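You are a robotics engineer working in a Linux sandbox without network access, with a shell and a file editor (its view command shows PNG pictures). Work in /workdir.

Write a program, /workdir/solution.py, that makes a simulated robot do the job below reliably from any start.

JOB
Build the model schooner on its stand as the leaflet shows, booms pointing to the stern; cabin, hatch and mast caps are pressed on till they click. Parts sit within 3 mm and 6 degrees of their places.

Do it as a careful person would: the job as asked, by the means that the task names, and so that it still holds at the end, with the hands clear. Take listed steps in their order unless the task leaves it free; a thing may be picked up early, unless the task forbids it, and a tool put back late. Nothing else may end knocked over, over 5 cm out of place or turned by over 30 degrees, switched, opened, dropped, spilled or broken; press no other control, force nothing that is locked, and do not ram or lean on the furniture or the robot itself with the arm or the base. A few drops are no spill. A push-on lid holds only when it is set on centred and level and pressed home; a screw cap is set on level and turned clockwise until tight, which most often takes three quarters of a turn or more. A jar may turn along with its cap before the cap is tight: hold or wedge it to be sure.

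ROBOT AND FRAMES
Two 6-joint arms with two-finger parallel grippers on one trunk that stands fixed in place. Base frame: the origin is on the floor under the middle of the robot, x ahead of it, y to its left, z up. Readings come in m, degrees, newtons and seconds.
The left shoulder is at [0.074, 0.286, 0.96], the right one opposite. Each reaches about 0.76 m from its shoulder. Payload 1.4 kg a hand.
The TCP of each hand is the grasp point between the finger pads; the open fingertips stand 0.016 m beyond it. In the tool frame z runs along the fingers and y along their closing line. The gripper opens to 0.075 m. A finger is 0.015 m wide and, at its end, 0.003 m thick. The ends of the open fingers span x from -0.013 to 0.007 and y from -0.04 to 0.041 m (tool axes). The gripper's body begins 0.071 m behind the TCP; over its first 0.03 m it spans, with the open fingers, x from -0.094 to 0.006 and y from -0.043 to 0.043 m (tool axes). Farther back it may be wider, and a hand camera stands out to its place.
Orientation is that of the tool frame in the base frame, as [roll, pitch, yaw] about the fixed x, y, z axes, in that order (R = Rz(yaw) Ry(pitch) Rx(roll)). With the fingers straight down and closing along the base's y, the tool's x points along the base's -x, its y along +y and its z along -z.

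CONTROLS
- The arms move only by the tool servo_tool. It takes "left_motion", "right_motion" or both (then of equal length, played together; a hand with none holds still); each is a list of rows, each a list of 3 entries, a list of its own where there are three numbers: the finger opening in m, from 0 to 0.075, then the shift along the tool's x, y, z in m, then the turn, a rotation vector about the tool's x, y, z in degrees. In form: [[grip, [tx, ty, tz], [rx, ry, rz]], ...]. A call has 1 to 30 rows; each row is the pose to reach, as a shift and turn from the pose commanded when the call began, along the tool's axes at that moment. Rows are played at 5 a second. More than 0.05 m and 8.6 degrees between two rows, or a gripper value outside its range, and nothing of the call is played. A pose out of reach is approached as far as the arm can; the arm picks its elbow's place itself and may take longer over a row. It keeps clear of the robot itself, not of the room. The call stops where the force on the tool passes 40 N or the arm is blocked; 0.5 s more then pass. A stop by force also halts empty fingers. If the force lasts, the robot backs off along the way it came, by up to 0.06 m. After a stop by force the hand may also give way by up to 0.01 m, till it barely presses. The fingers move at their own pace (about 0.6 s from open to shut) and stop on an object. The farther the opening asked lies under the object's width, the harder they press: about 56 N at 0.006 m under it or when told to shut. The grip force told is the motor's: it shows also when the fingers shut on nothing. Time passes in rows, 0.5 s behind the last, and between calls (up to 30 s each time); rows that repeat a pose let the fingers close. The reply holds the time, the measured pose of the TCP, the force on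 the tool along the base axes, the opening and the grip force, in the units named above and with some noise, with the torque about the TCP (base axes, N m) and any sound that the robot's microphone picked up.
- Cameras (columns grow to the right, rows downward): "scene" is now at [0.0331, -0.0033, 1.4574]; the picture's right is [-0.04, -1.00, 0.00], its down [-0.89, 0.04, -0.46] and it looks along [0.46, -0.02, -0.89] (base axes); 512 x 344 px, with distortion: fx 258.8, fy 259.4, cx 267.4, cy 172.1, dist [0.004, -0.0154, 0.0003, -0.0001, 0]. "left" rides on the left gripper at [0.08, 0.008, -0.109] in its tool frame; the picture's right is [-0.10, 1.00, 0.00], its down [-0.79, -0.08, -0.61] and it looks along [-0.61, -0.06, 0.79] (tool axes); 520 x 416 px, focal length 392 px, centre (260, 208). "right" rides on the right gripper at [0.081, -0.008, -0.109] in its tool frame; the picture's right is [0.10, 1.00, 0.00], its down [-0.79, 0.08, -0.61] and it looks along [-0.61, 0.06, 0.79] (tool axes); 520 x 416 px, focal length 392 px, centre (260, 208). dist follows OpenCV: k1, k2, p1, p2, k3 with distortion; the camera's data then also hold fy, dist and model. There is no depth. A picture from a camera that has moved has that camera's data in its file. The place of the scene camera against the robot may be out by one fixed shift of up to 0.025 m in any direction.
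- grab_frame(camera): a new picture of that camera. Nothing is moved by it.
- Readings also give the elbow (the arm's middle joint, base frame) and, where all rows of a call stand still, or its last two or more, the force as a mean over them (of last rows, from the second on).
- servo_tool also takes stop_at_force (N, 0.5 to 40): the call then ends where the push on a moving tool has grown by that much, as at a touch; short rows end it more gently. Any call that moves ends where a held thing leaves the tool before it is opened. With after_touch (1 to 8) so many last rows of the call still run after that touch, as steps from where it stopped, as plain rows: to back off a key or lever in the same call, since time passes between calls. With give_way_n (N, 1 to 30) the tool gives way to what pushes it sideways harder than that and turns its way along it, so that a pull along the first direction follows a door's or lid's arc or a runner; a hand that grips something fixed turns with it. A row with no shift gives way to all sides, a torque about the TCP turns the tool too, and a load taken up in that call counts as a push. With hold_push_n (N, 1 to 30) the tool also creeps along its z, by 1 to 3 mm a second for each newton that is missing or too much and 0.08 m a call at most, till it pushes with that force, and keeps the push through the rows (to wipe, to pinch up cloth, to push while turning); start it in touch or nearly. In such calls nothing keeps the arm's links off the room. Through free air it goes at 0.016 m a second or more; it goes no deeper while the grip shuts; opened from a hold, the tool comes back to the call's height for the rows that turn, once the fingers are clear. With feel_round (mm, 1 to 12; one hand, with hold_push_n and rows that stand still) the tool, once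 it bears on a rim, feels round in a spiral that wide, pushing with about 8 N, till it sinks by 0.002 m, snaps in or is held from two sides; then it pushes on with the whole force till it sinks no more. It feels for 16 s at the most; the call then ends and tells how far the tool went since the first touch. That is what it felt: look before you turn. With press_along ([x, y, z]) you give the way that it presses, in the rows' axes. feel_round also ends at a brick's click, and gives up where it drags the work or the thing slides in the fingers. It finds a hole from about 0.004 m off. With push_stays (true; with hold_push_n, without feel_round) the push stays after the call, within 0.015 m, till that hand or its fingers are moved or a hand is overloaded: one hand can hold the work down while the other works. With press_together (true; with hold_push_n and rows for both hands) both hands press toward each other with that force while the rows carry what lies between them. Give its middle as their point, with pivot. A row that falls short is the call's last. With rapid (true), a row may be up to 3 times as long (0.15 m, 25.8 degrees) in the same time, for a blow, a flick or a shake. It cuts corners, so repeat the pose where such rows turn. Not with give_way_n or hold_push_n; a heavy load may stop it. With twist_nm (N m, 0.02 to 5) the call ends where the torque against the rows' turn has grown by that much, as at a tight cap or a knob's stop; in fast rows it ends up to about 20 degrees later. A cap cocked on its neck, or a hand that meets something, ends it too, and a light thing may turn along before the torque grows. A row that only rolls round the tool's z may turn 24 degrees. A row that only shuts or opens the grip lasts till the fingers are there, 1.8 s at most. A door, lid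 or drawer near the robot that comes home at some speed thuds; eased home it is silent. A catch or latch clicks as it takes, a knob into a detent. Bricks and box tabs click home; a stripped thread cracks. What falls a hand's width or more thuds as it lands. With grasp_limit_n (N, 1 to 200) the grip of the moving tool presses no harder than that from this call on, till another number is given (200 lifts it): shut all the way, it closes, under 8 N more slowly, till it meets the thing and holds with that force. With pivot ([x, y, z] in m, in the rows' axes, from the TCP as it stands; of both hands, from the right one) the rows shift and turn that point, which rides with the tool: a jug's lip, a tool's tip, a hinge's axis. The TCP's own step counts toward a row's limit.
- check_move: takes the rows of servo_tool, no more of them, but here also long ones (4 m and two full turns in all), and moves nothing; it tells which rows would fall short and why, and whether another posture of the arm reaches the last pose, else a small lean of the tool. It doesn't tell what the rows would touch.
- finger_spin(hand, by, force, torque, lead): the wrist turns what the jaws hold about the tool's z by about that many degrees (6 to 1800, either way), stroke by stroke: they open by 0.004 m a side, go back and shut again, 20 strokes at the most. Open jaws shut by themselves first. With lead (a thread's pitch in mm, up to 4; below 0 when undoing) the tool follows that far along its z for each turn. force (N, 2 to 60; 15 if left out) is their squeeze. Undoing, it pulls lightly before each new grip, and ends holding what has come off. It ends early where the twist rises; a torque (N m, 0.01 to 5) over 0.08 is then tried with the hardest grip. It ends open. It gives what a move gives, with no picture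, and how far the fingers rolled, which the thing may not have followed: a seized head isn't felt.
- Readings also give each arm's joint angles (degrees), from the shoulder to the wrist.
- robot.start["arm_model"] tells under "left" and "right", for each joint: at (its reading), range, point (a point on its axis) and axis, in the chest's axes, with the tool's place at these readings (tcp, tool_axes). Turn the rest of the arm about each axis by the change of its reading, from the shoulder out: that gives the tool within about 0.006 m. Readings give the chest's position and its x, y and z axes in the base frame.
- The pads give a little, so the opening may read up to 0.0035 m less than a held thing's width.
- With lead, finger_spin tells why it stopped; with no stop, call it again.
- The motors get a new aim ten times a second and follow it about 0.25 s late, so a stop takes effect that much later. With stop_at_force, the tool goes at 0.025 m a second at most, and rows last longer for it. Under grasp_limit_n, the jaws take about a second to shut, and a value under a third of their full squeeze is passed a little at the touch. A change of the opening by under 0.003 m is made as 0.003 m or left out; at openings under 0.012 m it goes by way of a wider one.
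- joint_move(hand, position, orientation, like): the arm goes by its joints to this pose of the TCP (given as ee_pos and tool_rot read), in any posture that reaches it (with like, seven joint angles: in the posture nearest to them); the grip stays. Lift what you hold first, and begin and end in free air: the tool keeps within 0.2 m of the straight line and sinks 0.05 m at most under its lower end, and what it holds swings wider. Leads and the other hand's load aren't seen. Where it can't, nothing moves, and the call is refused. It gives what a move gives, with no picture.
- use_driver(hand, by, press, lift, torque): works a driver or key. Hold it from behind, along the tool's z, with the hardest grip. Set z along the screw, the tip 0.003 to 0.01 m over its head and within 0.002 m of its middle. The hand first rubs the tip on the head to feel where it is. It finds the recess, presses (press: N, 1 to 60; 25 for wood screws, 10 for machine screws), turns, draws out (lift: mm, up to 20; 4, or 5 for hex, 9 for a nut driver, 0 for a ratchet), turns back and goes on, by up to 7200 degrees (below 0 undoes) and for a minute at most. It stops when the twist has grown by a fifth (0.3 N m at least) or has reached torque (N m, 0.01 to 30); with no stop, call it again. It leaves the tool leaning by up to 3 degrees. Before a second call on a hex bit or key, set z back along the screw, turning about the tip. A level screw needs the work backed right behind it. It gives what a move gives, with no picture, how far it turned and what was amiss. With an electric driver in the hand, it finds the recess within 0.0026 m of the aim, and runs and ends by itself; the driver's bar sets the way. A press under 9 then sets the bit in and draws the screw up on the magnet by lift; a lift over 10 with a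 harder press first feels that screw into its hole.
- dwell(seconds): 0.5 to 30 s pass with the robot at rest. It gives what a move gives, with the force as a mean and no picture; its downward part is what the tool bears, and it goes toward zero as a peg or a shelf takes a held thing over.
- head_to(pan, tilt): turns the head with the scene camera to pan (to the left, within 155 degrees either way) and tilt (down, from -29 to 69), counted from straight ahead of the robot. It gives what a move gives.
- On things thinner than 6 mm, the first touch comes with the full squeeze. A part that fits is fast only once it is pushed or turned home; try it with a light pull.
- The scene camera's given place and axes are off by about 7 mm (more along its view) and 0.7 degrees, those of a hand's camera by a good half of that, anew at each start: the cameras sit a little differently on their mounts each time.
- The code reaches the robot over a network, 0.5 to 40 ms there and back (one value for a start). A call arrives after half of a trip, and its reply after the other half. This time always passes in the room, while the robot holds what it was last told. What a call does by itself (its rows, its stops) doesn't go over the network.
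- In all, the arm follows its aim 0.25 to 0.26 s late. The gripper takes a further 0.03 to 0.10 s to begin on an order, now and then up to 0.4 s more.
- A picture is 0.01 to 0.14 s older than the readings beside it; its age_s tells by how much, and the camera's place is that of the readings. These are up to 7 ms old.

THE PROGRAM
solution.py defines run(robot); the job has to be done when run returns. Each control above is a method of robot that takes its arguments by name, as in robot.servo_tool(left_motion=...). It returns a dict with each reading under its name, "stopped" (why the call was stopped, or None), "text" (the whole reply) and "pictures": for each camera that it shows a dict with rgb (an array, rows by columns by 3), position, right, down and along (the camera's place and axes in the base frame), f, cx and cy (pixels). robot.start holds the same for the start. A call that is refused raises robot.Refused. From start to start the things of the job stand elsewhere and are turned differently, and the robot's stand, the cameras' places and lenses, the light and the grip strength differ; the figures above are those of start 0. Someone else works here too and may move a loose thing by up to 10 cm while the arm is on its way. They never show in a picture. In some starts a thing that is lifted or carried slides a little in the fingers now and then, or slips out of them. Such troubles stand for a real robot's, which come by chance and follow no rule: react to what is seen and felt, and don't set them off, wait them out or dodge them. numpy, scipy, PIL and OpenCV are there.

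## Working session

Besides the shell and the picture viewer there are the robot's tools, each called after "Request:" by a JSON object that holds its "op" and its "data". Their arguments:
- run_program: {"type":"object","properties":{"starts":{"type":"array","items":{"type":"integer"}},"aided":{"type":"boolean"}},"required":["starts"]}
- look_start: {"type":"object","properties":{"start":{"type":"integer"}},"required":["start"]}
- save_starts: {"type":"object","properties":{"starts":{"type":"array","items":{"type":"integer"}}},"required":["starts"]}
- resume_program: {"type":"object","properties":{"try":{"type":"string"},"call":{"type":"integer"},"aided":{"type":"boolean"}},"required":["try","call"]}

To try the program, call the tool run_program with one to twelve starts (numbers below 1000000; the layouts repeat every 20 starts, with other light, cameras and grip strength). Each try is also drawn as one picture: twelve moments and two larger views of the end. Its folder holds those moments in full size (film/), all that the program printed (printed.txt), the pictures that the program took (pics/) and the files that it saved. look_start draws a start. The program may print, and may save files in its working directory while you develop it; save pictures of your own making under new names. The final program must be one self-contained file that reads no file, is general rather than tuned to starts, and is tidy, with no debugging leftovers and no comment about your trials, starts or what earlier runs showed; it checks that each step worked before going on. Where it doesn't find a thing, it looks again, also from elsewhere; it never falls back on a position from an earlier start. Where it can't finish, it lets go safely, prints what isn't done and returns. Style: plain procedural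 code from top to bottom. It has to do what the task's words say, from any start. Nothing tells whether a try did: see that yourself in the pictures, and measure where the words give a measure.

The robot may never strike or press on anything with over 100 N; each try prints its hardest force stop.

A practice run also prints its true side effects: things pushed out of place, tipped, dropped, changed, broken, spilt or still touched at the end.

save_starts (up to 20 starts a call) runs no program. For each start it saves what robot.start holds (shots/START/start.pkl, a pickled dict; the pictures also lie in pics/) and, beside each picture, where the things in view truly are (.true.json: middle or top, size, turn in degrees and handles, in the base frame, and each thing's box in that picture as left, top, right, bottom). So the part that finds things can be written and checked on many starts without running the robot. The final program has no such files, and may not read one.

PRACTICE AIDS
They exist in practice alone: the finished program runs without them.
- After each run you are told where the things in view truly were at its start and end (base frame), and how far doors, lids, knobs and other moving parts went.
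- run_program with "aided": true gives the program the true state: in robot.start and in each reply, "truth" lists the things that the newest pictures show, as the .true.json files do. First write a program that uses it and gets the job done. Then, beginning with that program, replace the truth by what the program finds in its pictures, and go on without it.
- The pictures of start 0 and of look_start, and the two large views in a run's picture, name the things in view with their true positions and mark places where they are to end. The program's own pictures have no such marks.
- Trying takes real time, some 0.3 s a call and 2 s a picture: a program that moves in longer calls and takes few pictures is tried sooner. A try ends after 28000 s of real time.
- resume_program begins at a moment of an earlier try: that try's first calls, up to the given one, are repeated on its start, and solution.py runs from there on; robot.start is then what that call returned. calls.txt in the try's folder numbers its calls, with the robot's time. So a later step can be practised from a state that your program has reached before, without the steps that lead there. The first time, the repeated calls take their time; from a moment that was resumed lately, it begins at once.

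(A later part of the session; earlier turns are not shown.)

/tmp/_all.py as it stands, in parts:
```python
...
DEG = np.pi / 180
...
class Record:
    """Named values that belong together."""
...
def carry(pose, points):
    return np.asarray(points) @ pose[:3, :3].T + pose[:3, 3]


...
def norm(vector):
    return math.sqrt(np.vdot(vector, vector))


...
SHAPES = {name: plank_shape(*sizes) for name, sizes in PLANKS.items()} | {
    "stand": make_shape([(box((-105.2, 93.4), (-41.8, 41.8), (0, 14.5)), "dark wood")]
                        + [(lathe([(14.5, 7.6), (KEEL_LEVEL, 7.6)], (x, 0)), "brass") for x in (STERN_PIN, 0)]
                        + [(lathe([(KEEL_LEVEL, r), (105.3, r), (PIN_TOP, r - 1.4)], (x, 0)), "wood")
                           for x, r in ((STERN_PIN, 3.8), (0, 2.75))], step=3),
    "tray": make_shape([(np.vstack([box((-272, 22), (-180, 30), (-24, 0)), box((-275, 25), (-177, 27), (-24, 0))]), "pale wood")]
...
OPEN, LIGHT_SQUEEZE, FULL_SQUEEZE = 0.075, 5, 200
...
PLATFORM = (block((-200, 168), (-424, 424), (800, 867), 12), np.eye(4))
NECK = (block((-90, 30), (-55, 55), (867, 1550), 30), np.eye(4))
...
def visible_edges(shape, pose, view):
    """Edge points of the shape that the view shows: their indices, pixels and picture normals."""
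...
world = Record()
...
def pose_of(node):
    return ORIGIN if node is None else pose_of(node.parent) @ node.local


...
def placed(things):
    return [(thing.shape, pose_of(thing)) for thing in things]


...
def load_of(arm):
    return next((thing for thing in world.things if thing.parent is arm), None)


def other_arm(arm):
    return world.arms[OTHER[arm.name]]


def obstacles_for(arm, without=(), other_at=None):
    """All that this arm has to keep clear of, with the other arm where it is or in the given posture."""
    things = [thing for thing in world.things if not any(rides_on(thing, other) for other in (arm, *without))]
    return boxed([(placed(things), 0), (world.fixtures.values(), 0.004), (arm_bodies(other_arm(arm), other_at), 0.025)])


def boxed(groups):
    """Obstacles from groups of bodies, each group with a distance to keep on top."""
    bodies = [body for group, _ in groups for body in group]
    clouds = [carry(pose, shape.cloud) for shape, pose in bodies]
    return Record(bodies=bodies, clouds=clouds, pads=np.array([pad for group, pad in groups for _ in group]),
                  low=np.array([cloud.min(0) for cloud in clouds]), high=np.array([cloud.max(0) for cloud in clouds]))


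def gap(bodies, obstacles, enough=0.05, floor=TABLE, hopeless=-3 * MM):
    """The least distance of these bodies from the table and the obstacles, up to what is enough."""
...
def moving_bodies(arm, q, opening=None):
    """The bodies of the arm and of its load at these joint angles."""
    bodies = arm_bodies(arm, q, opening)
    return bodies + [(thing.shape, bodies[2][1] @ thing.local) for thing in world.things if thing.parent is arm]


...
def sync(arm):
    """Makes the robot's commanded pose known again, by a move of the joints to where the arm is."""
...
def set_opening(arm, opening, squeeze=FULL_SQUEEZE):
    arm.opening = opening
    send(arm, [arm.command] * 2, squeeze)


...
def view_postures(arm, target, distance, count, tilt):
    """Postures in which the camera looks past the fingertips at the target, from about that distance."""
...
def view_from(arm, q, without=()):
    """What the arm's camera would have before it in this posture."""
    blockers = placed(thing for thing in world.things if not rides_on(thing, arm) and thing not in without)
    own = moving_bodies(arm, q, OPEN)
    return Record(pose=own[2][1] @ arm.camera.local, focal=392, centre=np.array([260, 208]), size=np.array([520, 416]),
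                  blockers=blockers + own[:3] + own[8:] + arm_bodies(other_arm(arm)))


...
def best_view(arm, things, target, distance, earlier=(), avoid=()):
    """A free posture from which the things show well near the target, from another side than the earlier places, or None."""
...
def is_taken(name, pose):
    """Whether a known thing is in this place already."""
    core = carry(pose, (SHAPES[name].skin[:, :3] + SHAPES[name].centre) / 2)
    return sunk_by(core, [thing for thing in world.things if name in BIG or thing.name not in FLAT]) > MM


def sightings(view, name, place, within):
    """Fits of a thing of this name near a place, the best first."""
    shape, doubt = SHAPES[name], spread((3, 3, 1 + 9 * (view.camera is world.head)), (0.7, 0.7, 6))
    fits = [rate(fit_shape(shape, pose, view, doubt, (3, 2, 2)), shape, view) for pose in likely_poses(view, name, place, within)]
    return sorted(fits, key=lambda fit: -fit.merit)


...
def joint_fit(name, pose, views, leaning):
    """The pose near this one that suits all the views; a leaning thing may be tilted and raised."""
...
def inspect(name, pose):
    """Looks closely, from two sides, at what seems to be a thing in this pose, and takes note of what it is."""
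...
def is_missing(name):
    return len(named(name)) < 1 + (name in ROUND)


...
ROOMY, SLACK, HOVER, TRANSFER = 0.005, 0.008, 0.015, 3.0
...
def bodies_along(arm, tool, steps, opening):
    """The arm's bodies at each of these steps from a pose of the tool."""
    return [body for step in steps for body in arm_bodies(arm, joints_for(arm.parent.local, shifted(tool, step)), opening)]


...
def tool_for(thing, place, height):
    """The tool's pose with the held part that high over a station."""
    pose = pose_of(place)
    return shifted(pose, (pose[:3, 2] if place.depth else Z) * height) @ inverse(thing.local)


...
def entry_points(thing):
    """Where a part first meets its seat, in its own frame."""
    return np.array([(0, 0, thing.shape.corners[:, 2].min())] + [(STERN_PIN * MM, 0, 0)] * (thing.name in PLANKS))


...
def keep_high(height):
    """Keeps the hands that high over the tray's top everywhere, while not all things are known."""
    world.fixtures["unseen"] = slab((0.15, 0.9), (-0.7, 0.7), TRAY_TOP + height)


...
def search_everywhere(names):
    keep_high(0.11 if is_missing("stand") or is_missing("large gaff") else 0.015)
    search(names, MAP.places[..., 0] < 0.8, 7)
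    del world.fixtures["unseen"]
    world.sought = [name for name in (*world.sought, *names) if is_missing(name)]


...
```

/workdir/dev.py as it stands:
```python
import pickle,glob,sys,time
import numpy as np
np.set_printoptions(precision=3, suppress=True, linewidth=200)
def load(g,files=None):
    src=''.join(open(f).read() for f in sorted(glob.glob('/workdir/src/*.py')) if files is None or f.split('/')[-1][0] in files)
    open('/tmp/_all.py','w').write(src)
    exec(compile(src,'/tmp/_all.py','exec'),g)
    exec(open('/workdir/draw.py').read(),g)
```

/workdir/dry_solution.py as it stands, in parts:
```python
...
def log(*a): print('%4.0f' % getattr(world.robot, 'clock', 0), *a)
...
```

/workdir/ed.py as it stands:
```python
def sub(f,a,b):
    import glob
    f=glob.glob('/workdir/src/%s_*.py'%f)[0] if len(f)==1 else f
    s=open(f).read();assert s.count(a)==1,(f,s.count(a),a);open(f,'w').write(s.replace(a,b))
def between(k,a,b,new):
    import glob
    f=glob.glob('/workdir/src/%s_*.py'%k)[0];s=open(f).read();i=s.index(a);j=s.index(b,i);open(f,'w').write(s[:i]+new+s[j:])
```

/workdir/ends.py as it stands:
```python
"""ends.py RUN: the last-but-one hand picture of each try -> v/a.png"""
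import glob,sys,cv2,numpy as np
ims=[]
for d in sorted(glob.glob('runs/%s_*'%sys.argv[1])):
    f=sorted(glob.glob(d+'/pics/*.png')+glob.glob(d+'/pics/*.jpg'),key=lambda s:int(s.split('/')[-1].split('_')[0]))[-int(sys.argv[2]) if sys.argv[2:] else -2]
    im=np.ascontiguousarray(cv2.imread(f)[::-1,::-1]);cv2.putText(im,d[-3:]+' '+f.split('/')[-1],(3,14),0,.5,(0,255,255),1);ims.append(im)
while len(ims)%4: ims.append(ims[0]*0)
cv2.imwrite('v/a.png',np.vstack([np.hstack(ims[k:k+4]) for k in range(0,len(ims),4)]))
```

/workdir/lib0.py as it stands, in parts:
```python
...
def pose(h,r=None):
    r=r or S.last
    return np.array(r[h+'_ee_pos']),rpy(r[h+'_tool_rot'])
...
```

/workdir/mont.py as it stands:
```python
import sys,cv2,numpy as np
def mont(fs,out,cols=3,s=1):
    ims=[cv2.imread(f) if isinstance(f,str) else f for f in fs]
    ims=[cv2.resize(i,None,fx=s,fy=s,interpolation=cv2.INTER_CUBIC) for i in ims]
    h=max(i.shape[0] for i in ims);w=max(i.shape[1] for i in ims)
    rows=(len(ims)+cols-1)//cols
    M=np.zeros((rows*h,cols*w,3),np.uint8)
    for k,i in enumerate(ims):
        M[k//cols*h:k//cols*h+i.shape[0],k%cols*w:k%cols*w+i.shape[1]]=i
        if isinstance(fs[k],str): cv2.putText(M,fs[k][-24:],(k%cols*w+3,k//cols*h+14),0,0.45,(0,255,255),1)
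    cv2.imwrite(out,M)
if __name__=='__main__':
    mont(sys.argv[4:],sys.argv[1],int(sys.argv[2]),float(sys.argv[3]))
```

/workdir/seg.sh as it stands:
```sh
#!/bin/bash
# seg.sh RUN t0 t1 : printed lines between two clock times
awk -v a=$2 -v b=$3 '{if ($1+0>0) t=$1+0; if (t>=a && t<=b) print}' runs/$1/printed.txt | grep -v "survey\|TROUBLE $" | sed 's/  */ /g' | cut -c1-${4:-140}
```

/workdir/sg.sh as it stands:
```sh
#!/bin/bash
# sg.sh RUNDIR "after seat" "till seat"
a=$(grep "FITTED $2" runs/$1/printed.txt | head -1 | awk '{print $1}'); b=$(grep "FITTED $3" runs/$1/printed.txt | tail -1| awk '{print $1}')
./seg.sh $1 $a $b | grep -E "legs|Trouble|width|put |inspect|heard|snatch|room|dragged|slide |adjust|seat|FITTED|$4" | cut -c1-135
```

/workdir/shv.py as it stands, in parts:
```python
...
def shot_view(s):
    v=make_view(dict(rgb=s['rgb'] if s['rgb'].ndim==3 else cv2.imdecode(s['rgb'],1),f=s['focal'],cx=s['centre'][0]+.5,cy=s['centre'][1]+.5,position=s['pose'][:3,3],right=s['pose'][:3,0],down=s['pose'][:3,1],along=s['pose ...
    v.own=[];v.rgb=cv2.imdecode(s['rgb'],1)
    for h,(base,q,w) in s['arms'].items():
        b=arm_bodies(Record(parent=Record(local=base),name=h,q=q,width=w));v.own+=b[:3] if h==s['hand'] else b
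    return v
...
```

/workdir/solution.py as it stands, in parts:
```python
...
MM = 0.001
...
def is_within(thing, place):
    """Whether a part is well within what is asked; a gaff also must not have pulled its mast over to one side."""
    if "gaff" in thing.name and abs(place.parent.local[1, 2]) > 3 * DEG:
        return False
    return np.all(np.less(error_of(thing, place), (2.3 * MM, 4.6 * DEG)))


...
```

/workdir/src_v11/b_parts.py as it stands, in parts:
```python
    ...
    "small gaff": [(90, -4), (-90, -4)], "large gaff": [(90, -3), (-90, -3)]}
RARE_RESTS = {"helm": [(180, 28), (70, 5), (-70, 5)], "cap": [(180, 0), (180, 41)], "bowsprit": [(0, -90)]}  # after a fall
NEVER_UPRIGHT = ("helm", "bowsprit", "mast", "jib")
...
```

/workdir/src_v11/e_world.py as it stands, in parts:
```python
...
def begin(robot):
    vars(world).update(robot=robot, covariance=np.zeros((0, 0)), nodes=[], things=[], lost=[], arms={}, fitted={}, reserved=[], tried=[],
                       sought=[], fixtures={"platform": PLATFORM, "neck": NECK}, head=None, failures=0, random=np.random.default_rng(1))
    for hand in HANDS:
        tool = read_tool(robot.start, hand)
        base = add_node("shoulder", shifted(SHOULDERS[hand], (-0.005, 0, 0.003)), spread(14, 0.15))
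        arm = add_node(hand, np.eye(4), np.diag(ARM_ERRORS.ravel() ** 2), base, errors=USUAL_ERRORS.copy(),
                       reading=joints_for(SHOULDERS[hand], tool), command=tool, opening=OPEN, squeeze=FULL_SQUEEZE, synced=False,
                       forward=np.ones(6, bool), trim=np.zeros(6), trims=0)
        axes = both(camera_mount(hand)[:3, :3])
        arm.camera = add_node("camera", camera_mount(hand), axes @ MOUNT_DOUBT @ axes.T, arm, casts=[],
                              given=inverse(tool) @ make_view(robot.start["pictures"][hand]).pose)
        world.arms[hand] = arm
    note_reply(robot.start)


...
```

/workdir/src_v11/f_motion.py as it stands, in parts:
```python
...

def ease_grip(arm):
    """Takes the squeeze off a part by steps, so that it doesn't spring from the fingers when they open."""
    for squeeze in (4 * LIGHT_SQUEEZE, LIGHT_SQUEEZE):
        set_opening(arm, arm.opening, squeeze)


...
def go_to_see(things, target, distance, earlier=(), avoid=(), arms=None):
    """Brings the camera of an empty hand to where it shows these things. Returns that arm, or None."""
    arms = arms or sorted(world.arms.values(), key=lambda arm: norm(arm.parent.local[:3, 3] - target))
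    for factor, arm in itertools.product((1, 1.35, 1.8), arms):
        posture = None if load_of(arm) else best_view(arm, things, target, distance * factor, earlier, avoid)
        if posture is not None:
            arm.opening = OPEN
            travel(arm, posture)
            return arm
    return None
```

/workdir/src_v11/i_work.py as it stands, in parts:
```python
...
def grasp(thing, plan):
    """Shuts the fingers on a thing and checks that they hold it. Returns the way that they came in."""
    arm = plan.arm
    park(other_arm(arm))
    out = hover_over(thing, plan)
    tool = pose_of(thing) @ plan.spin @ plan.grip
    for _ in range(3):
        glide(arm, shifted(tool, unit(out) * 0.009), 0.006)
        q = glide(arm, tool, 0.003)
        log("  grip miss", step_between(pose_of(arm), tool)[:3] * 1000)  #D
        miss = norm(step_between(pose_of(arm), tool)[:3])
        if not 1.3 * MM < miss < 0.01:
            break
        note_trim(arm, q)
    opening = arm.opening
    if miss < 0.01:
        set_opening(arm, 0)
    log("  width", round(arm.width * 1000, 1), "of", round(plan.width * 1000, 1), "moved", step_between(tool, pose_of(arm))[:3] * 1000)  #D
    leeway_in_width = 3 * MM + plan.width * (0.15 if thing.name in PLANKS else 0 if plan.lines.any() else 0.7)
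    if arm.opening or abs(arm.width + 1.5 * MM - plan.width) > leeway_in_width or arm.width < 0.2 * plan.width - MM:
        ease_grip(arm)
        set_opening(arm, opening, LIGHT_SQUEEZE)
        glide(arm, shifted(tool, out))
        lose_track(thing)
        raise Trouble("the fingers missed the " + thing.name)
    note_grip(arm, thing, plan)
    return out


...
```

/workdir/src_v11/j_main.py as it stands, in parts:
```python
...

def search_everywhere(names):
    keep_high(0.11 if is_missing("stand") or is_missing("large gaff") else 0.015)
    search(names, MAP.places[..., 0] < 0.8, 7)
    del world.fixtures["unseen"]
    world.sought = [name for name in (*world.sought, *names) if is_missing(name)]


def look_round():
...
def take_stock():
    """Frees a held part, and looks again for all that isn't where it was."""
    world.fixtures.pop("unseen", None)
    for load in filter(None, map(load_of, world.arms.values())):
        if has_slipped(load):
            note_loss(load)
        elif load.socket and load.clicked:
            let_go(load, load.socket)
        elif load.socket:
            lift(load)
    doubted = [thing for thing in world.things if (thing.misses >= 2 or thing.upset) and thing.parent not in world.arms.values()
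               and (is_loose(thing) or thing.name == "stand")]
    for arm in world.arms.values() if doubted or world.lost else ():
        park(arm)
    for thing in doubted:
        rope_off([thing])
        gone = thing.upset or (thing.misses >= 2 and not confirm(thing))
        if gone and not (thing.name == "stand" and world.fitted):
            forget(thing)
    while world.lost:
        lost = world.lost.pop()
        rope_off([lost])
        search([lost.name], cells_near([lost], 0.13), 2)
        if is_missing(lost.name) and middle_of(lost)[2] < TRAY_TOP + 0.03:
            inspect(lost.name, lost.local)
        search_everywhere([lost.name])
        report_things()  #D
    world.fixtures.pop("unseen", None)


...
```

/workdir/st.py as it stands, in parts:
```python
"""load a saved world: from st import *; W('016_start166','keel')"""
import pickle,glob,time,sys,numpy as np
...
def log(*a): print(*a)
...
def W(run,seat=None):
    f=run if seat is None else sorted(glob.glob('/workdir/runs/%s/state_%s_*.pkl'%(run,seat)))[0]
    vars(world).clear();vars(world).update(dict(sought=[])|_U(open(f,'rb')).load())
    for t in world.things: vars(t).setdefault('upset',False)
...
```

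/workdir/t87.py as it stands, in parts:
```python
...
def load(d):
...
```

```bash
cd /workdir && ./seg.sh 026_start308 1997 2035 | cut -c1-130; ./seg.sh 026_start308 2335 2396 | cut -c1-130; python shv.py 1.6 4 026_start308 361:120 363:120 364:120 366:120 418:120 419:120 420:120 421:120
```

```text
1997 width 10.0 of 10.8 moved [-0.2 -0.7 0.4]
1999 #361 lifted jib 0.63/0.77/97 s1 n3
2008 #362 over jib 0.57/0.72/100 s2 tray 0.60/0.91/63 s1 n2
2018 #363 left jib 0.62/0.88/124 s2 tray 0.63/0.94/129 s2 n3
2018 seen [ 0.2 -1.9 7.1]
2022 #364 left jib 0.64/0.90/133 s1 tray 0.67/0.99/114 s1 n3
2022 seen [ 0.3 -1.9 7.1]
2024 run in 1.2 7.1
2026 run in 1.0 6.4
2026 #365 left jib 0.62/0.87/131 s1 tray 0.68/1.01/113 s1 n3
2026 #366 right jib 0.50/0.65/99 s2 tray 0.57/0.89/58 s1 n2
2026 seen [-0.8 0.6 6.5]
2029 run in 0.4 4.8
2029 #367 left jib 0.66/0.90/130 s0 tray 0.67/0.99/114 s1 n3
2029 #368 right jib 0.49/0.64/99 s1 tray 0.55/0.87/60 s1 n2
2029 seen [0.4 0.1 4.9]
2032 peck 0 0 [ 0.2 0. -0.3]
2034 peck 0 2.5 [ 0.4 -0.2 -0.9]
2034 #369 left jib 0.61/0.85/129 s6 tray 0.68/1.00/109 s1 n3
2034 #370 right jib BAD 0.46/0.60/99 s0 tray 0.49/0.80/58 s2 n2
2034 seen [ 0.7 0.2 -0.4]
2337 grip miss [ 0.3 0.6 -2.3]
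2339 grip miss [-0.4 1. -1.6]
2342 grip miss [-0.3 -1. -1.6]
2343 width 9.7 of 10.8 moved [ 2.6 -2.2 2.2]
2344 #418 lifted jib 0.49/0.83/119 s30 n1
2353 #419 over jib 0.49/0.64/120 s10 deck 0.60/0.85/74 s10 n9
2362 #420 right jib 0.62/0.82/127 s7 deck 0.60/0.72/111 s2 n20
2362 seen [1.3 0.5 4.2]
2369 slipped jib None 0.74 0.84 [-1.8 0.1 2. 0.8 -2.4 1.1]
2369 #421 right jib 0.62/0.84/78 s2 deck 0.49/0.63/21 s3 n15 bad cask
2369 seen [1.3 4.5 4.4]
2373 run in 0.9 10.5
2375 run in 1.8 9.8
2375 slipped stand None 0.58 0.81 [-10.5 -1.4 0.1 -0.1 0. 0.5]
2375 slipped mast None 0.49 0.71 [-0. 0.1 0.1 -0.9 -0.2 -0. ]
2375 #422 right jib BAD 0.16/0.18/89 s5 deck 0.45/0.61/21 s2 n15 bad cask
2375 #423 left jib 0.50/0.65/121 s1 deck 0.54/0.72/72 s12 n9
2375 seen [ 2.9 11.5 3.9]
2379 run in 0.7 4.5
2382 run in 1.1 5.8
2382 slipped stand None 0.32 0.69 [11.2 1.5 -0. 0.1 0.1 0.1]
2382 slipped large gaff None 0.83 0.98 [-0. 0.1 -0. -0.1 0.1 -2.1]
2382 #424 right jib 0.45/0.68/123 s11 deck 0.44/0.59/22 s3 n14 bad mast small 
2382 #425 left jib 0.48/0.64/121 s1 deck 0.63/0.82/87 s8 n10 bad yellow
2382 seen [-1.6 -8.3 8. ]
2386 run in 1.1 7.5
2388 run in 1.6 4.9
2388 slipped jib None 0.47 0.76 [-0.7 0.1 4.6 0. 0.2 0.4]
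2388 slipped stand None 0.75 0.84 [-4. 0.4 0.1 -0. -0. -0.1]
2388 slide (np.float64(0.65), 121, np.True_) (np.float64(0.63), 122, np.True_)
2388 #426 right jib 0.56/0.76/92 s2 deck 0.39/0.58/22 s3 n15 bad white 
2388 #427 left jib 0.47/0.63/122 s16 deck 0.56/0.79/93 s3 n10 bad yellow mast
2388 seen [0.6 5.9 2.8]
2392 peck 0 0 [ 3.1 1.2 -2. ]
2394 peck 0 2.5 [ 2.3 1.9 -2.9]
2394 slipped jib None 0.69 0.86 [ 0.1 -0. -4.8 0.2 -0.6 0. ]
2394 slipped stand None 0.84 0.9 [ 0.8 -4.1 -0. 0.1 0.2 -0. ]
2394 slipped mast None 0.5 0.95 [-0. -0. 0. 0.4 -0.2 0. ]
2394 slide (np.float64(0.63), 117, np.True_) (np.float64(0.66), 121, np.True_)
2394 #429 right jib 0.61/0.86/72 s2 deck 0.48/0.56/39 s7 n15 bad white small 
2394 #430 left jib 0.52/0.69/116 s7 deck 0.62/0.84/81 s11 n10
2394 seen [ 0.3 -4.6 0.2]
```

View /workdir/v/a.png

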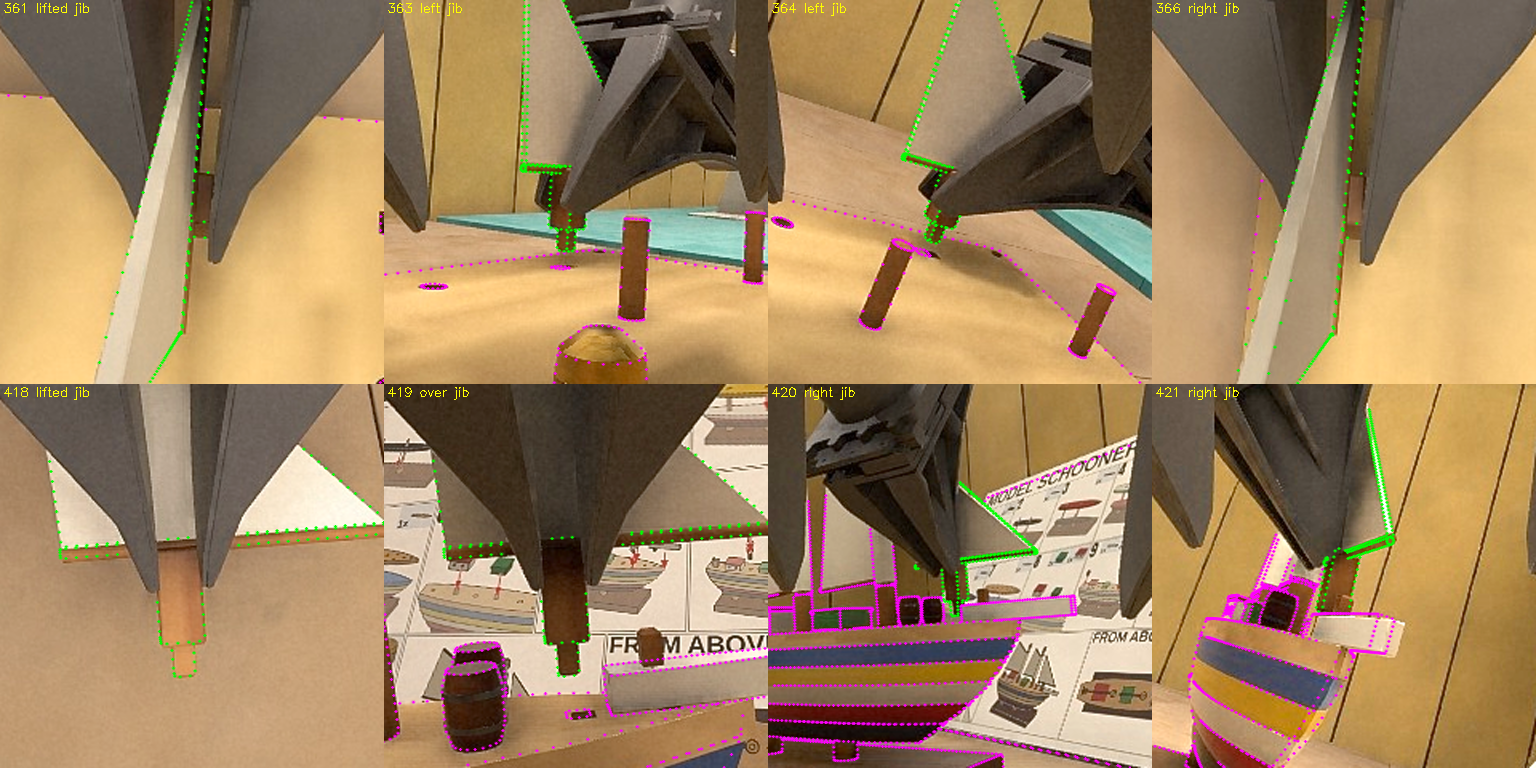

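```bash
cd /workdir && export OMP_NUM_THREADS=1 OPENBLAS_NUM_THREADS=1; python - <<'E'
from ed import *
sub('b','''"bowsprit": [(0, -90)]}  # after a fall''','''"bowsprit": [(0, -90)],  # after a fall
              "cabin": [(0, 24), (24, 0)], "hatch": [(0, 30), (30, 0)]}  # against a pin''')
E
cat > t137.py <<'E'
from shv import *
S={s['n']:s for s in pickle.load(open('runs/026_start307/shots.pkl','rb'))}
vars(world).update(things=[],head=None,sought=['hatch'])
for ns in ((178,179),(196,197),(266,267)):
    V=[]
    world.things=[Record(name=n,shape=SHAPES[n],local=p,parent=None) for n,p,m in S[ns[1]]['things'] if not m]
    for n in ns:
        v=shot_view(S[n]);v.blockers=v.own[:3]+placed(world.things);v.camera=1;V.append(v)
    p=[t for t in S[ns[0]]['things'] if t[2]][0][1];m=carry(p,SHAPES['hatch'].centre)
    F=[joint_fit('hatch',f.pose,V,l) for v in V for f in sightings(v,'hatch',m,0.015)[:5] for l in (False,True)]
    F.sort(key=lambda f:-f.merit)
    print(ns,*['%.2f/%.2f/%.0f up %s %s taken %s |'%(f.support,f.score,f.merit,np.round(np.arcsin(f.pose[2,:3])/DEG),(f.pose[:3,3]*1000).round(),is_taken('hatch',f.pose)) for f in F[:2]])
E
python t137.py; sleep 60; ls v/watch | grep 307 | tail -2
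```

```text
(178, 179) 0.44/0.74/26 up [-29.  -1.  61.] [408.  87. 844.] taken False | 0.44/0.74/26 up [-29.  -1.  61.] [407.  87. 844.] taken False |
(196, 197) 0.00/0.00/0 up [-0. 30. 60.] [441. -44. 747.] taken False | 0.00/0.00/0 up [-0. 30. 60.] [441. -44. 747.] taken False |
(266, 267) 0.35/0.65/17 up [-31.  -1.  59.] [408.  87. 844.] taken False | 0.34/0.64/16 up [-30.  -1.  60.] [408.  88. 843.] taken False |
307_169.pics
307_169.pkl
```

```bash
cd /workdir && export OMP_NUM_THREADS=1 OPENBLAS_NUM_THREADS=1; cat > t138.py <<'E'
from st import *
W('v/watch/307_169.pkl');thing,eyes,place=world.case;arm=thing.parent;o=other_arm(arm)
avoid = bodies_along(arm, tool_for(thing, place, 0), (0, thing.out, Z * (place.depth + HOVER)), arm.width)
target = carry(pose_of(thing), entry_points(thing).mean(0) - Z * 0.002)
print(eyes[0].name,load_of(o),target,list(world.fixtures),arm.q/DEG)
for fac in (1,1.35,1.8):
    Q=list(itertools.islice(view_postures(o,target,0.2*fac,2000,65),100))
    A,B=obstacles_for(o),boxed([([PLATFORM,*avoid],0.02)])
    a=np.array([gap(moving_bodies(o,q,OPEN),A) for q in Q]);b=np.array([gap(moving_bodies(o,q,OPEN),B) for q in Q])
    print(len(Q),(a>.018).sum(),(b>.018).sum(),((a>.018)&(b>.018)).sum(),np.sort(a)[-5:]*1000,np.sort(b)[-5:]*1000)
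    q=Q[np.argmax(np.minimum(a,b))];print([round(gap([x],A,hopeless=-1)*1000) for x in moving_bodies(o,q,OPEN)],[round(gap([x],B,hopeless=-1)*1000) for x in moving_bodies(o,q,OPEN)])
    print([best_view(o,[thing,place.parent],target,0.2*fac,[pose_of(arm.camera)[:3,3]],avoid) is not None for _ in range(3)])
E
python t138.py
```

```text
right None [0.4 0.1 0.9] ['platform', 'neck', 'left', 'right', 'back', 'easel'] [ 60.   61.  -45.3  73.4 -21.4 -94.1]
100 0 0 0 [-3.5 -3.5 -3.5 -3.  -3. ] [-4.  -4.  -3.6 -3.6 -3.1]
[-4, -44, -42, -37, 43, -43, -18, -32] [-9, -39, -38, -43, 35, -47, -31, -31]
[False, False, False]
100 0 0 0 [-4.1 -3.9 -3.4 -3.3  6. ] [-4.3 -3.4 -3.1 -1.   0. ]
[40, 7, 6, 22, 50, 48, 40, 28] [45, 3, -1, 27, 50, 45, 50, 28]
[False, False, False]
100 0 3 0 [ 3.4  6.   6.8 11.8 12.9] [15.6 17.  18.5 19.  19.6]
[30, 35, 29, 36, 50, 44, 13, 29] [35, 19, 26, 44, 50, 50, 50, 40]
[False, False, False]
```

```bash
cd /workdir && export OMP_NUM_THREADS=1 OPENBLAS_NUM_THREADS=1; cat > t139.py <<'E'
from st import *
W('v/watch/307_169.pkl');thing,eyes,place=world.case;arm=thing.parent;o=other_arm(arm)
avoid = bodies_along(arm, tool_for(thing, place, 0), (0, thing.out, Z * (place.depth + HOVER)), arm.width)
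target = carry(pose_of(thing), entry_points(thing).mean(0) - Z * 0.002)
A,B=obstacles_for(o),boxed([([PLATFORM,*avoid],0.02)])
for fac,tilt in itertools.product((1.35,1.8,2.2),(65,90)):
    t=time.process_time()
    Q=list(itertools.islice(view_postures(o,target,0.2*fac,8000,tilt),400))
    F=[q for q in Q if gap(moving_bodies(o,q,OPEN),A)>.018 and gap(moving_bodies(o,q,OPEN),B)>.018]
    print(fac,tilt,len(Q),len(F),sorted([round(visible_edges(thing.shape,pose_of(thing),view_from(o,q,[thing])).weights.sum()) for q in F])[::-1][:12],round(time.process_time()-t,1))
E
python t139.py
```

```text
1.35 65 400 0 [] 0.3
1.35 90 400 0 [] 0.3
1.8 65 400 0 [] 0.4
1.8 90 400 0 [] 0.5
2.2 65 400 4 [53, 47, 47, 24] 0.8
2.2 90 229 3 [48, 24, 9] 0.7
```

```bash
cd /workdir && export OMP_NUM_THREADS=1 OPENBLAS_NUM_THREADS=1; sed -i 's/itertools.product((1.35,1.8,2.2),(65,90))/itertools.product((2.2,2.4,2.6,2.9),(65,))/' t139.py; python t139.py; grep -n "SQUEEZE" src/*.py | head -4; grep -h -B1 -A0 "width .* of" runs/02[456]_*/printed.txt | grep -c width; cat > t140.py <<'E'
import glob,pickle,numpy as np
# force right after shutting, per try
for d in sorted(glob.glob('runs/026_start30[025]')):
    L=pickle.load(open(d+'/log.pkl','rb'));T=[]
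    for a,e in zip(L,L[1:]):
        if e['call']=='servo_tool':
            h='left' if 'left_motion' in e['kw'] else 'right';rows=e['kw'][h+'_motion']
            if len(rows)==2 and rows[0][0]==0 and 'clock' in a['reply'] and a['reply'].get(h+'_width',0)>e['reply'][h+'_width']+0.004:
                T.append((round(float(np.linalg.norm(e['reply'][h+'_force']))),round(e['reply'][h+'_width']*1000)))
    print(d,sorted(T)[-6:])
E
python t140.py
```

```text
2.2 65 395 2 [48, 1] 0.8
2.4 65 140 2 [28, 0] 0.7
2.6 65 32 2 [0, 0] 0.6
2.9 65 0 0 [] 0.6
src/c_arm.py:18:OPEN, LIGHT_SQUEEZE, FULL_SQUEEZE = 0.075, 5, 200
src/e_world.py:124:                       reading=joints_for(SHOULDERS[hand], tool), command=tool, opening=OPEN, squeeze=FULL_SQUEEZE, synced=False,
src/f_motion.py:172:def send(arm, aims, squeeze=FULL_SQUEEZE):
src/f_motion.py:297:def set_opening(arm, opening, squeeze=FULL_SQUEEZE):
903
runs/026_start300 [(3, 27), (3, 31), (3, 50), (3, 67), (4, 12), (5, 51)]
runs/026_start302 [(3, 13), (3, 14), (3, 41), (5, 9), (5, 49), (6, 11)]
runs/026_start305 [(4, 12), (4, 55), (4, 57), (5, 11), (5, 37), (7, 11)]
```

```bash
cd /workdir && export OMP_NUM_THREADS=1 OPENBLAS_NUM_THREADS=1; python - <<'E'
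from ed import *
sub('f','itertools.product((1, 1.35, 1.8), arms)','itertools.product((1, 1.35, 1.8, 2.05, 2.15, 2.25), arms)')
sub('f','''def ease_grip(arm):''','''def shut(arm):
    """Shuts the fingers on a part. Its jolt as it turns between them may stop the call, with the part in the grip."""
    for _ in range(2):
        try:
            return set_opening(arm, 0)
        except Trouble as trouble:
            print("Trouble:", trouble)
            sync(arm)


def ease_grip(arm):''')
sub('i','''    if miss < 0.01:
        set_opening(arm, 0)
''','''    if miss < 0.01:
        shut(arm)
''')
sub('j','''def search_everywhere(names):
    keep_high(0.11 if is_missing("stand") or is_missing("large gaff") else 0.015)
''','''def search_everywhere(names):
    """Searches the whole table. Glare can hide a part from that, so it is also looked for closely where it was last seen."""
    keep_high(0.11 if is_missing("stand") or is_missing("large gaff") else 0.015)
    for name in filter(is_missing, names):
        if name in world.sought and name in world.last_seen:
            inspect(name, world.last_seen[name])
''')
sub('j','''            inspect(lost.name, lost.local)
''','''            world.last_seen[lost.name] = lost.local
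            inspect(lost.name, lost.local)
''')
sub('e','''                       sought=[], fixtures={"platform": PLATFORM, "neck": NECK}, head=None, failures=0, random=np.random.default_rng(1))''',
'''                       sought=[], last_seen={}, fixtures={"platform": PLATFORM, "neck": NECK}, head=None, failures=0,
                       random=np.random.default_rng(1))''')
E
sed -i 's/dict(sought=\[\])/dict(sought=[],last_seen={})/' st.py; python lint.py; ./sg.sh 026_start313 "foremast" "large gaff" "UNFIT" | grep -v -E "width|slide" | head -50; tail -n 14 runs/026_start313/printed.txt | cut -c1-120 | head -8
```

```text
unused top []
dups []
unused local plan_route {'cost'}
longest 140
2002 seat mast [-0.2 -0.4 0.1 0.5 0.3 5.2]
2002 FITTED foremast
2039 put [ 1. 3.1 0.2 0.5 -0.5 -0.1]
2046 #339 put down large 0.55/0.84/145 s4 n2
Trouble: out of the right arm's reach
2092 put [ 1.5 1.4 0.5 0. -0.1 -0.2]
2098 #349 put down large 0.70/1.00/85 s1 n1
Trouble: out of the left arm's reach
2155 put [-0.2 -1. 0.4 -0.2 0.2 0.3]
2162 #357 put down large 0.59/0.72/112 s1 n13
2242 seat large gaff [ 0. -0.1 0.1 -0.5 -0.1 -1. ]
2242 FITTED large gaff
2320 seat small gaff [-0.1 -0. 0.1 -0.4 -0.1 -8.3]
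Trouble: the small gaff doesn't sit as it should
2320 adjust small gaff right [4.1 8.3]
2357 seat small gaff [-0.1 0.3 0.2 -0.2 0.2 0.8]
2357 FITTED small gaff
2420 seat jib [ 0.1 0.2 0.1 -0.4 0.5 -0.4]
2420 FITTED jib
2482 heard snap
2491 seat cap [-0.1 0.2 0.5 -0.3 0.1 -0. ]
2491 FITTED main cap
2562 heard snap
2570 seat cap [-0.1 0.1 0.8 0.3 -0.9 -7.1]
2570 FITTED fore cap
2586 seat bowsprit [ 0.5 0.3 -0.2 -0.3 -1.2 3.6]
2595 seat large gaff [ 0.1 -0.5 0.2 -1.3 -0.4 -8.9]
2595 UNFITTED large gaff
2595 adjust large gaff right [6.9 9. ]
2640 seat large gaff [ 0.1 0. 0.2 -0.5 0.1 -3. ]
Trouble: the large gaff doesn't sit as it should
2640 adjust large gaff left [2.6 3. ]
2674 seat large gaff [ 0.2 -0. 0.3 -0.2 -0. 2.8]
2674 FITTED large gaff
2666   slipped mast None 0.53 0.98 [ 0.   0.1  0.  -0.8  0.1 -0.1]
2666   #450 check large  0.50/0.75/100 s4 mast 0.72/0.88/22 s0 n11
2674   #451 check large  0.62/0.93/211 s5 mast 0.79/0.83/9 s0 n10 bad yellow
2674   seat large gaff [ 0.2 -0.   0.3 -0.2 -0.   2.8]
2674 FITTED large gaff
2678   #452 ship deck 0.74/1.03/154 s3 n17
2687   slipped mast None 0.92 0.99 [ 0.   0.1  0.  -1.3  0.4 -0.1]
2687   #453 ship deck 0.74/0.99/83 s1 n19
```

```bash
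cd /workdir && export OMP_NUM_THREADS=1 OPENBLAS_NUM_THREADS=1; python - <<'E'
from ed import *
sub('j','''(2.3 * MM, 4.6 * DEG)))''','''(2.3 * MM, (3.3 if "gaff" in thing.name else 4.6) * DEG)))''')
E
cat build.sh dry.sh; ./build.sh final; head -32 solution.py; grep -n -i -E "log\(|say\(|_sys|_tb|report_|dump_|#D|open\(|pickle|trial|start [0-9]|truth|debug" solution.py | head; grep -n "  # \|^ *# " solution.py | cut -c1-170; python -m pyflakes solution.py 2>&1 | head -5; grep -n "cost" solution.py | sed -n '/for /p' | head -0; sed -n '/^def plan_route/,/^def /p' solution.py
```

```text
#!/bin/bash
# build.sh dev [sim-time limit] | build.sh final
cd /workdir
if [ "$1" = final ]; then cat src/*.py | grep -v '#D$' > solution.py
else (cat src/*.py devlog.py; echo "LIMIT = ${2:-0}") > solution.py; fi
python -m py_compile solution.py && wc -l solution.py
#!/bin/bash
# dry.sh N.. : dry runs, two at a time -> v/dry/N.txt
export OMP_NUM_THREADS=1 OPENBLAS_NUM_THREADS=1; mkdir -p /workdir/v/dry; cd /workdir
printf "%s\n" "$@" | xargs -P2 -I{} sh -c 'timeout 1500 python fake.py {} > v/dry/{}.txt 2>&1'
3114 solution.py
"""Builds the model schooner on its stand with a two-armed robot.

The parts are found by fitting their shapes to the cameras' pictures; the same fits correct the arms' readings.
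In the leaflet's order each part is gripped, turned by regrips if need be, brought to its seat while the other
hand's camera watches, pushed home and checked. What has slipped or been moved is looked for and fitted again.
"""
import itertools
import math
import re

import cv2
import numpy as np
from scipy.linalg import block_diag
from scipy.spatial import ConvexHull
from scipy.spatial.transform import Rotation

MM = 0.001
DEG = np.pi / 180
X, Y, Z = np.eye(3)
ORIGIN = np.eye(4)
WEIGHT_OF_WOOD = 6e-6  # newtons per cubic millimetre


class Record:
    """Named values that belong together."""

    def __init__(self, **values):
        vars(self).update(values)


class Trouble(Exception):
    """A step didn't work as planned."""
621:    red, green, blue = np.moveaxis(np.log(pixels + 12), -1, 0)
851:        view.camera.casts.append(np.median(-np.diff(np.log(pixels_at(view.image, pixels[None])[0] + 12)), 0) - PALETTE["table"][:2])
21:WEIGHT_OF_WOOD = 6e-6  # newtons per cubic millimetre
39:# ---------------------------------------------------------------- poses
125:# ---------------------------------------------------------------- shapes, given in mm
230:# ---------------------------------------------------------------- the kit, in mm; x points to the bow
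242:PLANKS = {  # underside and top as (stern, length, beam), thickness, colour, holes
316:RESTS = {  # the ways a part lies on a flat top besides upright, as roll and pitch in degrees
321:RARE_RESTS = {"helm": [(180, 28), (70, 5), (-70, 5)], "cap": [(180, 0), (180, 41)], "bowsprit": [(0, -90)],  # after a fall
322:              "cabin": [(0, 24), (24, 0)], "hatch": [(0, 30), (30, 0)]}  # against a pin
325:SEATS = {  # in the leaflet's order: the part, what it sits on, where on that, and how far it slides on or in
356:# ---------------------------------------------------------------- the arms
368:STIFFNESS = np.array([80, 80, 80, 10, 10, 10])  # newton metres per radian
369:FRICTION = np.array([[0.16, 0.17, 0.08, 0.12, 0.34, 0.18],  # how far a joint trails its aim, in degrees
370:                     [0, 0.048, 0.035, 0.1, 0.1, 0]]) * DEG  # and how much more for each newton metre that it bears
444:# ---------------------------------------------------------------- fitting shapes to pictures
612:PALETTE = {  # logarithms of red over green, of green over blue and of the brightness; how much the saturation varies
654:# ---------------------------------------------------------------- what is known: one Kalman filter over all poses
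657:ARM_ERRORS = np.array([[1.5, 1.5, 1.5, 4, 2.5, 2.5],  # joint offsets in degrees
658:                       [0.01, 0.05, 0.1, 0.8, 1.5, 2],  # flex in degrees per newton metre
659:                       [0.03, 0.03, 0.02, 0.03, 0.03, 0.03],  # backlash
660:                       [0.08, 0.08, 0.08, 0.14, 0.14, 0.14]]) * DEG  # a rest that drifts with the posture
836:# ---------------------------------------------------------------- looking
1021:# ---------------------------------------------------------------- moving
1024:ESCAPES = [(0.04, 0), (0.08, 0), (0.12, 0), (0.16, 0), (0.2, 0), (0, 0.03), (0.04, 0.04), (0, 0.08), (0.1, 0.08)]  # up and back
1333:# ---------------------------------------------------------------- choosing where to look from
1389:# ---------------------------------------------------------------- finding things
1675:# ---------------------------------------------------------------- planning grips and the stations on a part's way
1693:# closing axis, width, middle and half sizes of the gripped patch, cost;
1694:# for some also the range of the fingers' slant, and whether only the pads' slanting heels touch
2168:# ---------------------------------------------------------------- picking up and putting down
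2367:# ---------------------------------------------------------------- fitting
2649:# ---------------------------------------------------------------- keeping track of things
2652:SWINGS = {"large gaff": 5, "small gaff": 5, "bowsprit": 3, "jib": 2}  # by how many degrees a jolt may turn these in their seats
2837:# ---------------------------------------------------------------- making room
2946:# ---------------------------------------------------------------- the job
python3.13: No module named pyflakes
def plan_route(thing, stations, legs, worst=np.inf, overlap=0.0):
    """The first transfer of the best route over these stations, or None. Grips are checked only as they are chosen."""
    grips, spins, arms = grips_of(thing.name), spins_of(thing.name), list(world.arms.values())
    held = thing.parent in arms
    if held:
        own = dict(poses=inverse(thing.local), widths=thing.width, lines=grips.lines[0], costs=0)
        grips = Record(**{key: np.concatenate([[value], getattr(grips, key)[:None if legs > 1 else 0]]) for key, value in own.items()})
    count, checked = len(grips.poses), {}
    needed = np.where(held & (np.arange(count) == 0), -overlap, MM)
    obstacles = [obstacles_for(arm, [thing], PARKED) for arm in arms]
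    poses = np.array([pose_of(each) @ spins for each in stations])
    costs = np.array([[np.hstack([rough_costs(arm, pose @ grips.poses, grips.widths, each.depth, around, MM * (not held)) + grips.costs / 2
                                  for arm, around in zip(arms, obstacles)]) for pose in spun] for spun, each in zip(poses, stations)])
    for cost, spun, each in zip(costs, poses, stations):
        if each.depth and thing.name in CLICKING:
            cost += [np.hstack([100 * yielding(arm, pose @ grips.poses) for arm in arms]) for pose in spun]
    if held:
        costs[0] = np.inf
        costs[0, 0, arms.index(thing.parent) * count] = 0
        checked[0, 0, arms.index(thing.parent) * count] = None
    least = np.float32(costs.min(1))
    for _ in range(1500):
        value, route = cheapest_route(least, stations, legs)
        if not value < worst:
            return None
        keys = [(n, costs[n, :, column].argmin(), column) for start, column, end in route for n in (start, end)]
        if all(key in checked for key in keys):
            hand, index = divmod(keys[0][2], count)
            to = Record(**vars(stations[route[0][2]]))
            to.local = to.local @ spins[keys[1][1]]
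            return Record(arm=arms[hand], grip=grips.poses[index], width=grips.widths[index], lines=grips.lines[index], value=value,
                          spin=spins[keys[0][1]], to=to, out=checked[keys[1]].out,
                          way=[each for _, _, end in route for each in (stations[end], stations[end].rest) if each])
        for n, spin, column in set(keys) - set(checked):
            hand, index = divmod(column, count)
            pose, grip = poses[n, spin], grips.poses[index]
            found = checked[n, spin, column] = examine(arms[hand], thing.shape, pose, pose @ grip, grips.widths[index],
                                                       stations[n].depth, obstacles[hand], needed[index])
            costs[n, spin, column] += 0.6 * (1 - found.room / ROOMY) ** 2 if found else np.inf
            if not found:
                alike = abs((grips.poses - grip)[:, :3] * (1, 1, 1, 25)).max((1, 2)) < 0.17
                costs[n, spin, hand * count + np.flatnonzero(alike)] += 0.15
            least[n] = costs[n].min(0)
    return None


HULL = make_shape([(np.vstack([box((-134, 100), (-42, 42), (0, 100)), box((168,), (-3, 3), (0, 100))]), "black")], step=6)


def is_loose(thing):
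```

```bash
cd /workdir && python ends.py 026 4
```

```text
(no output)
```

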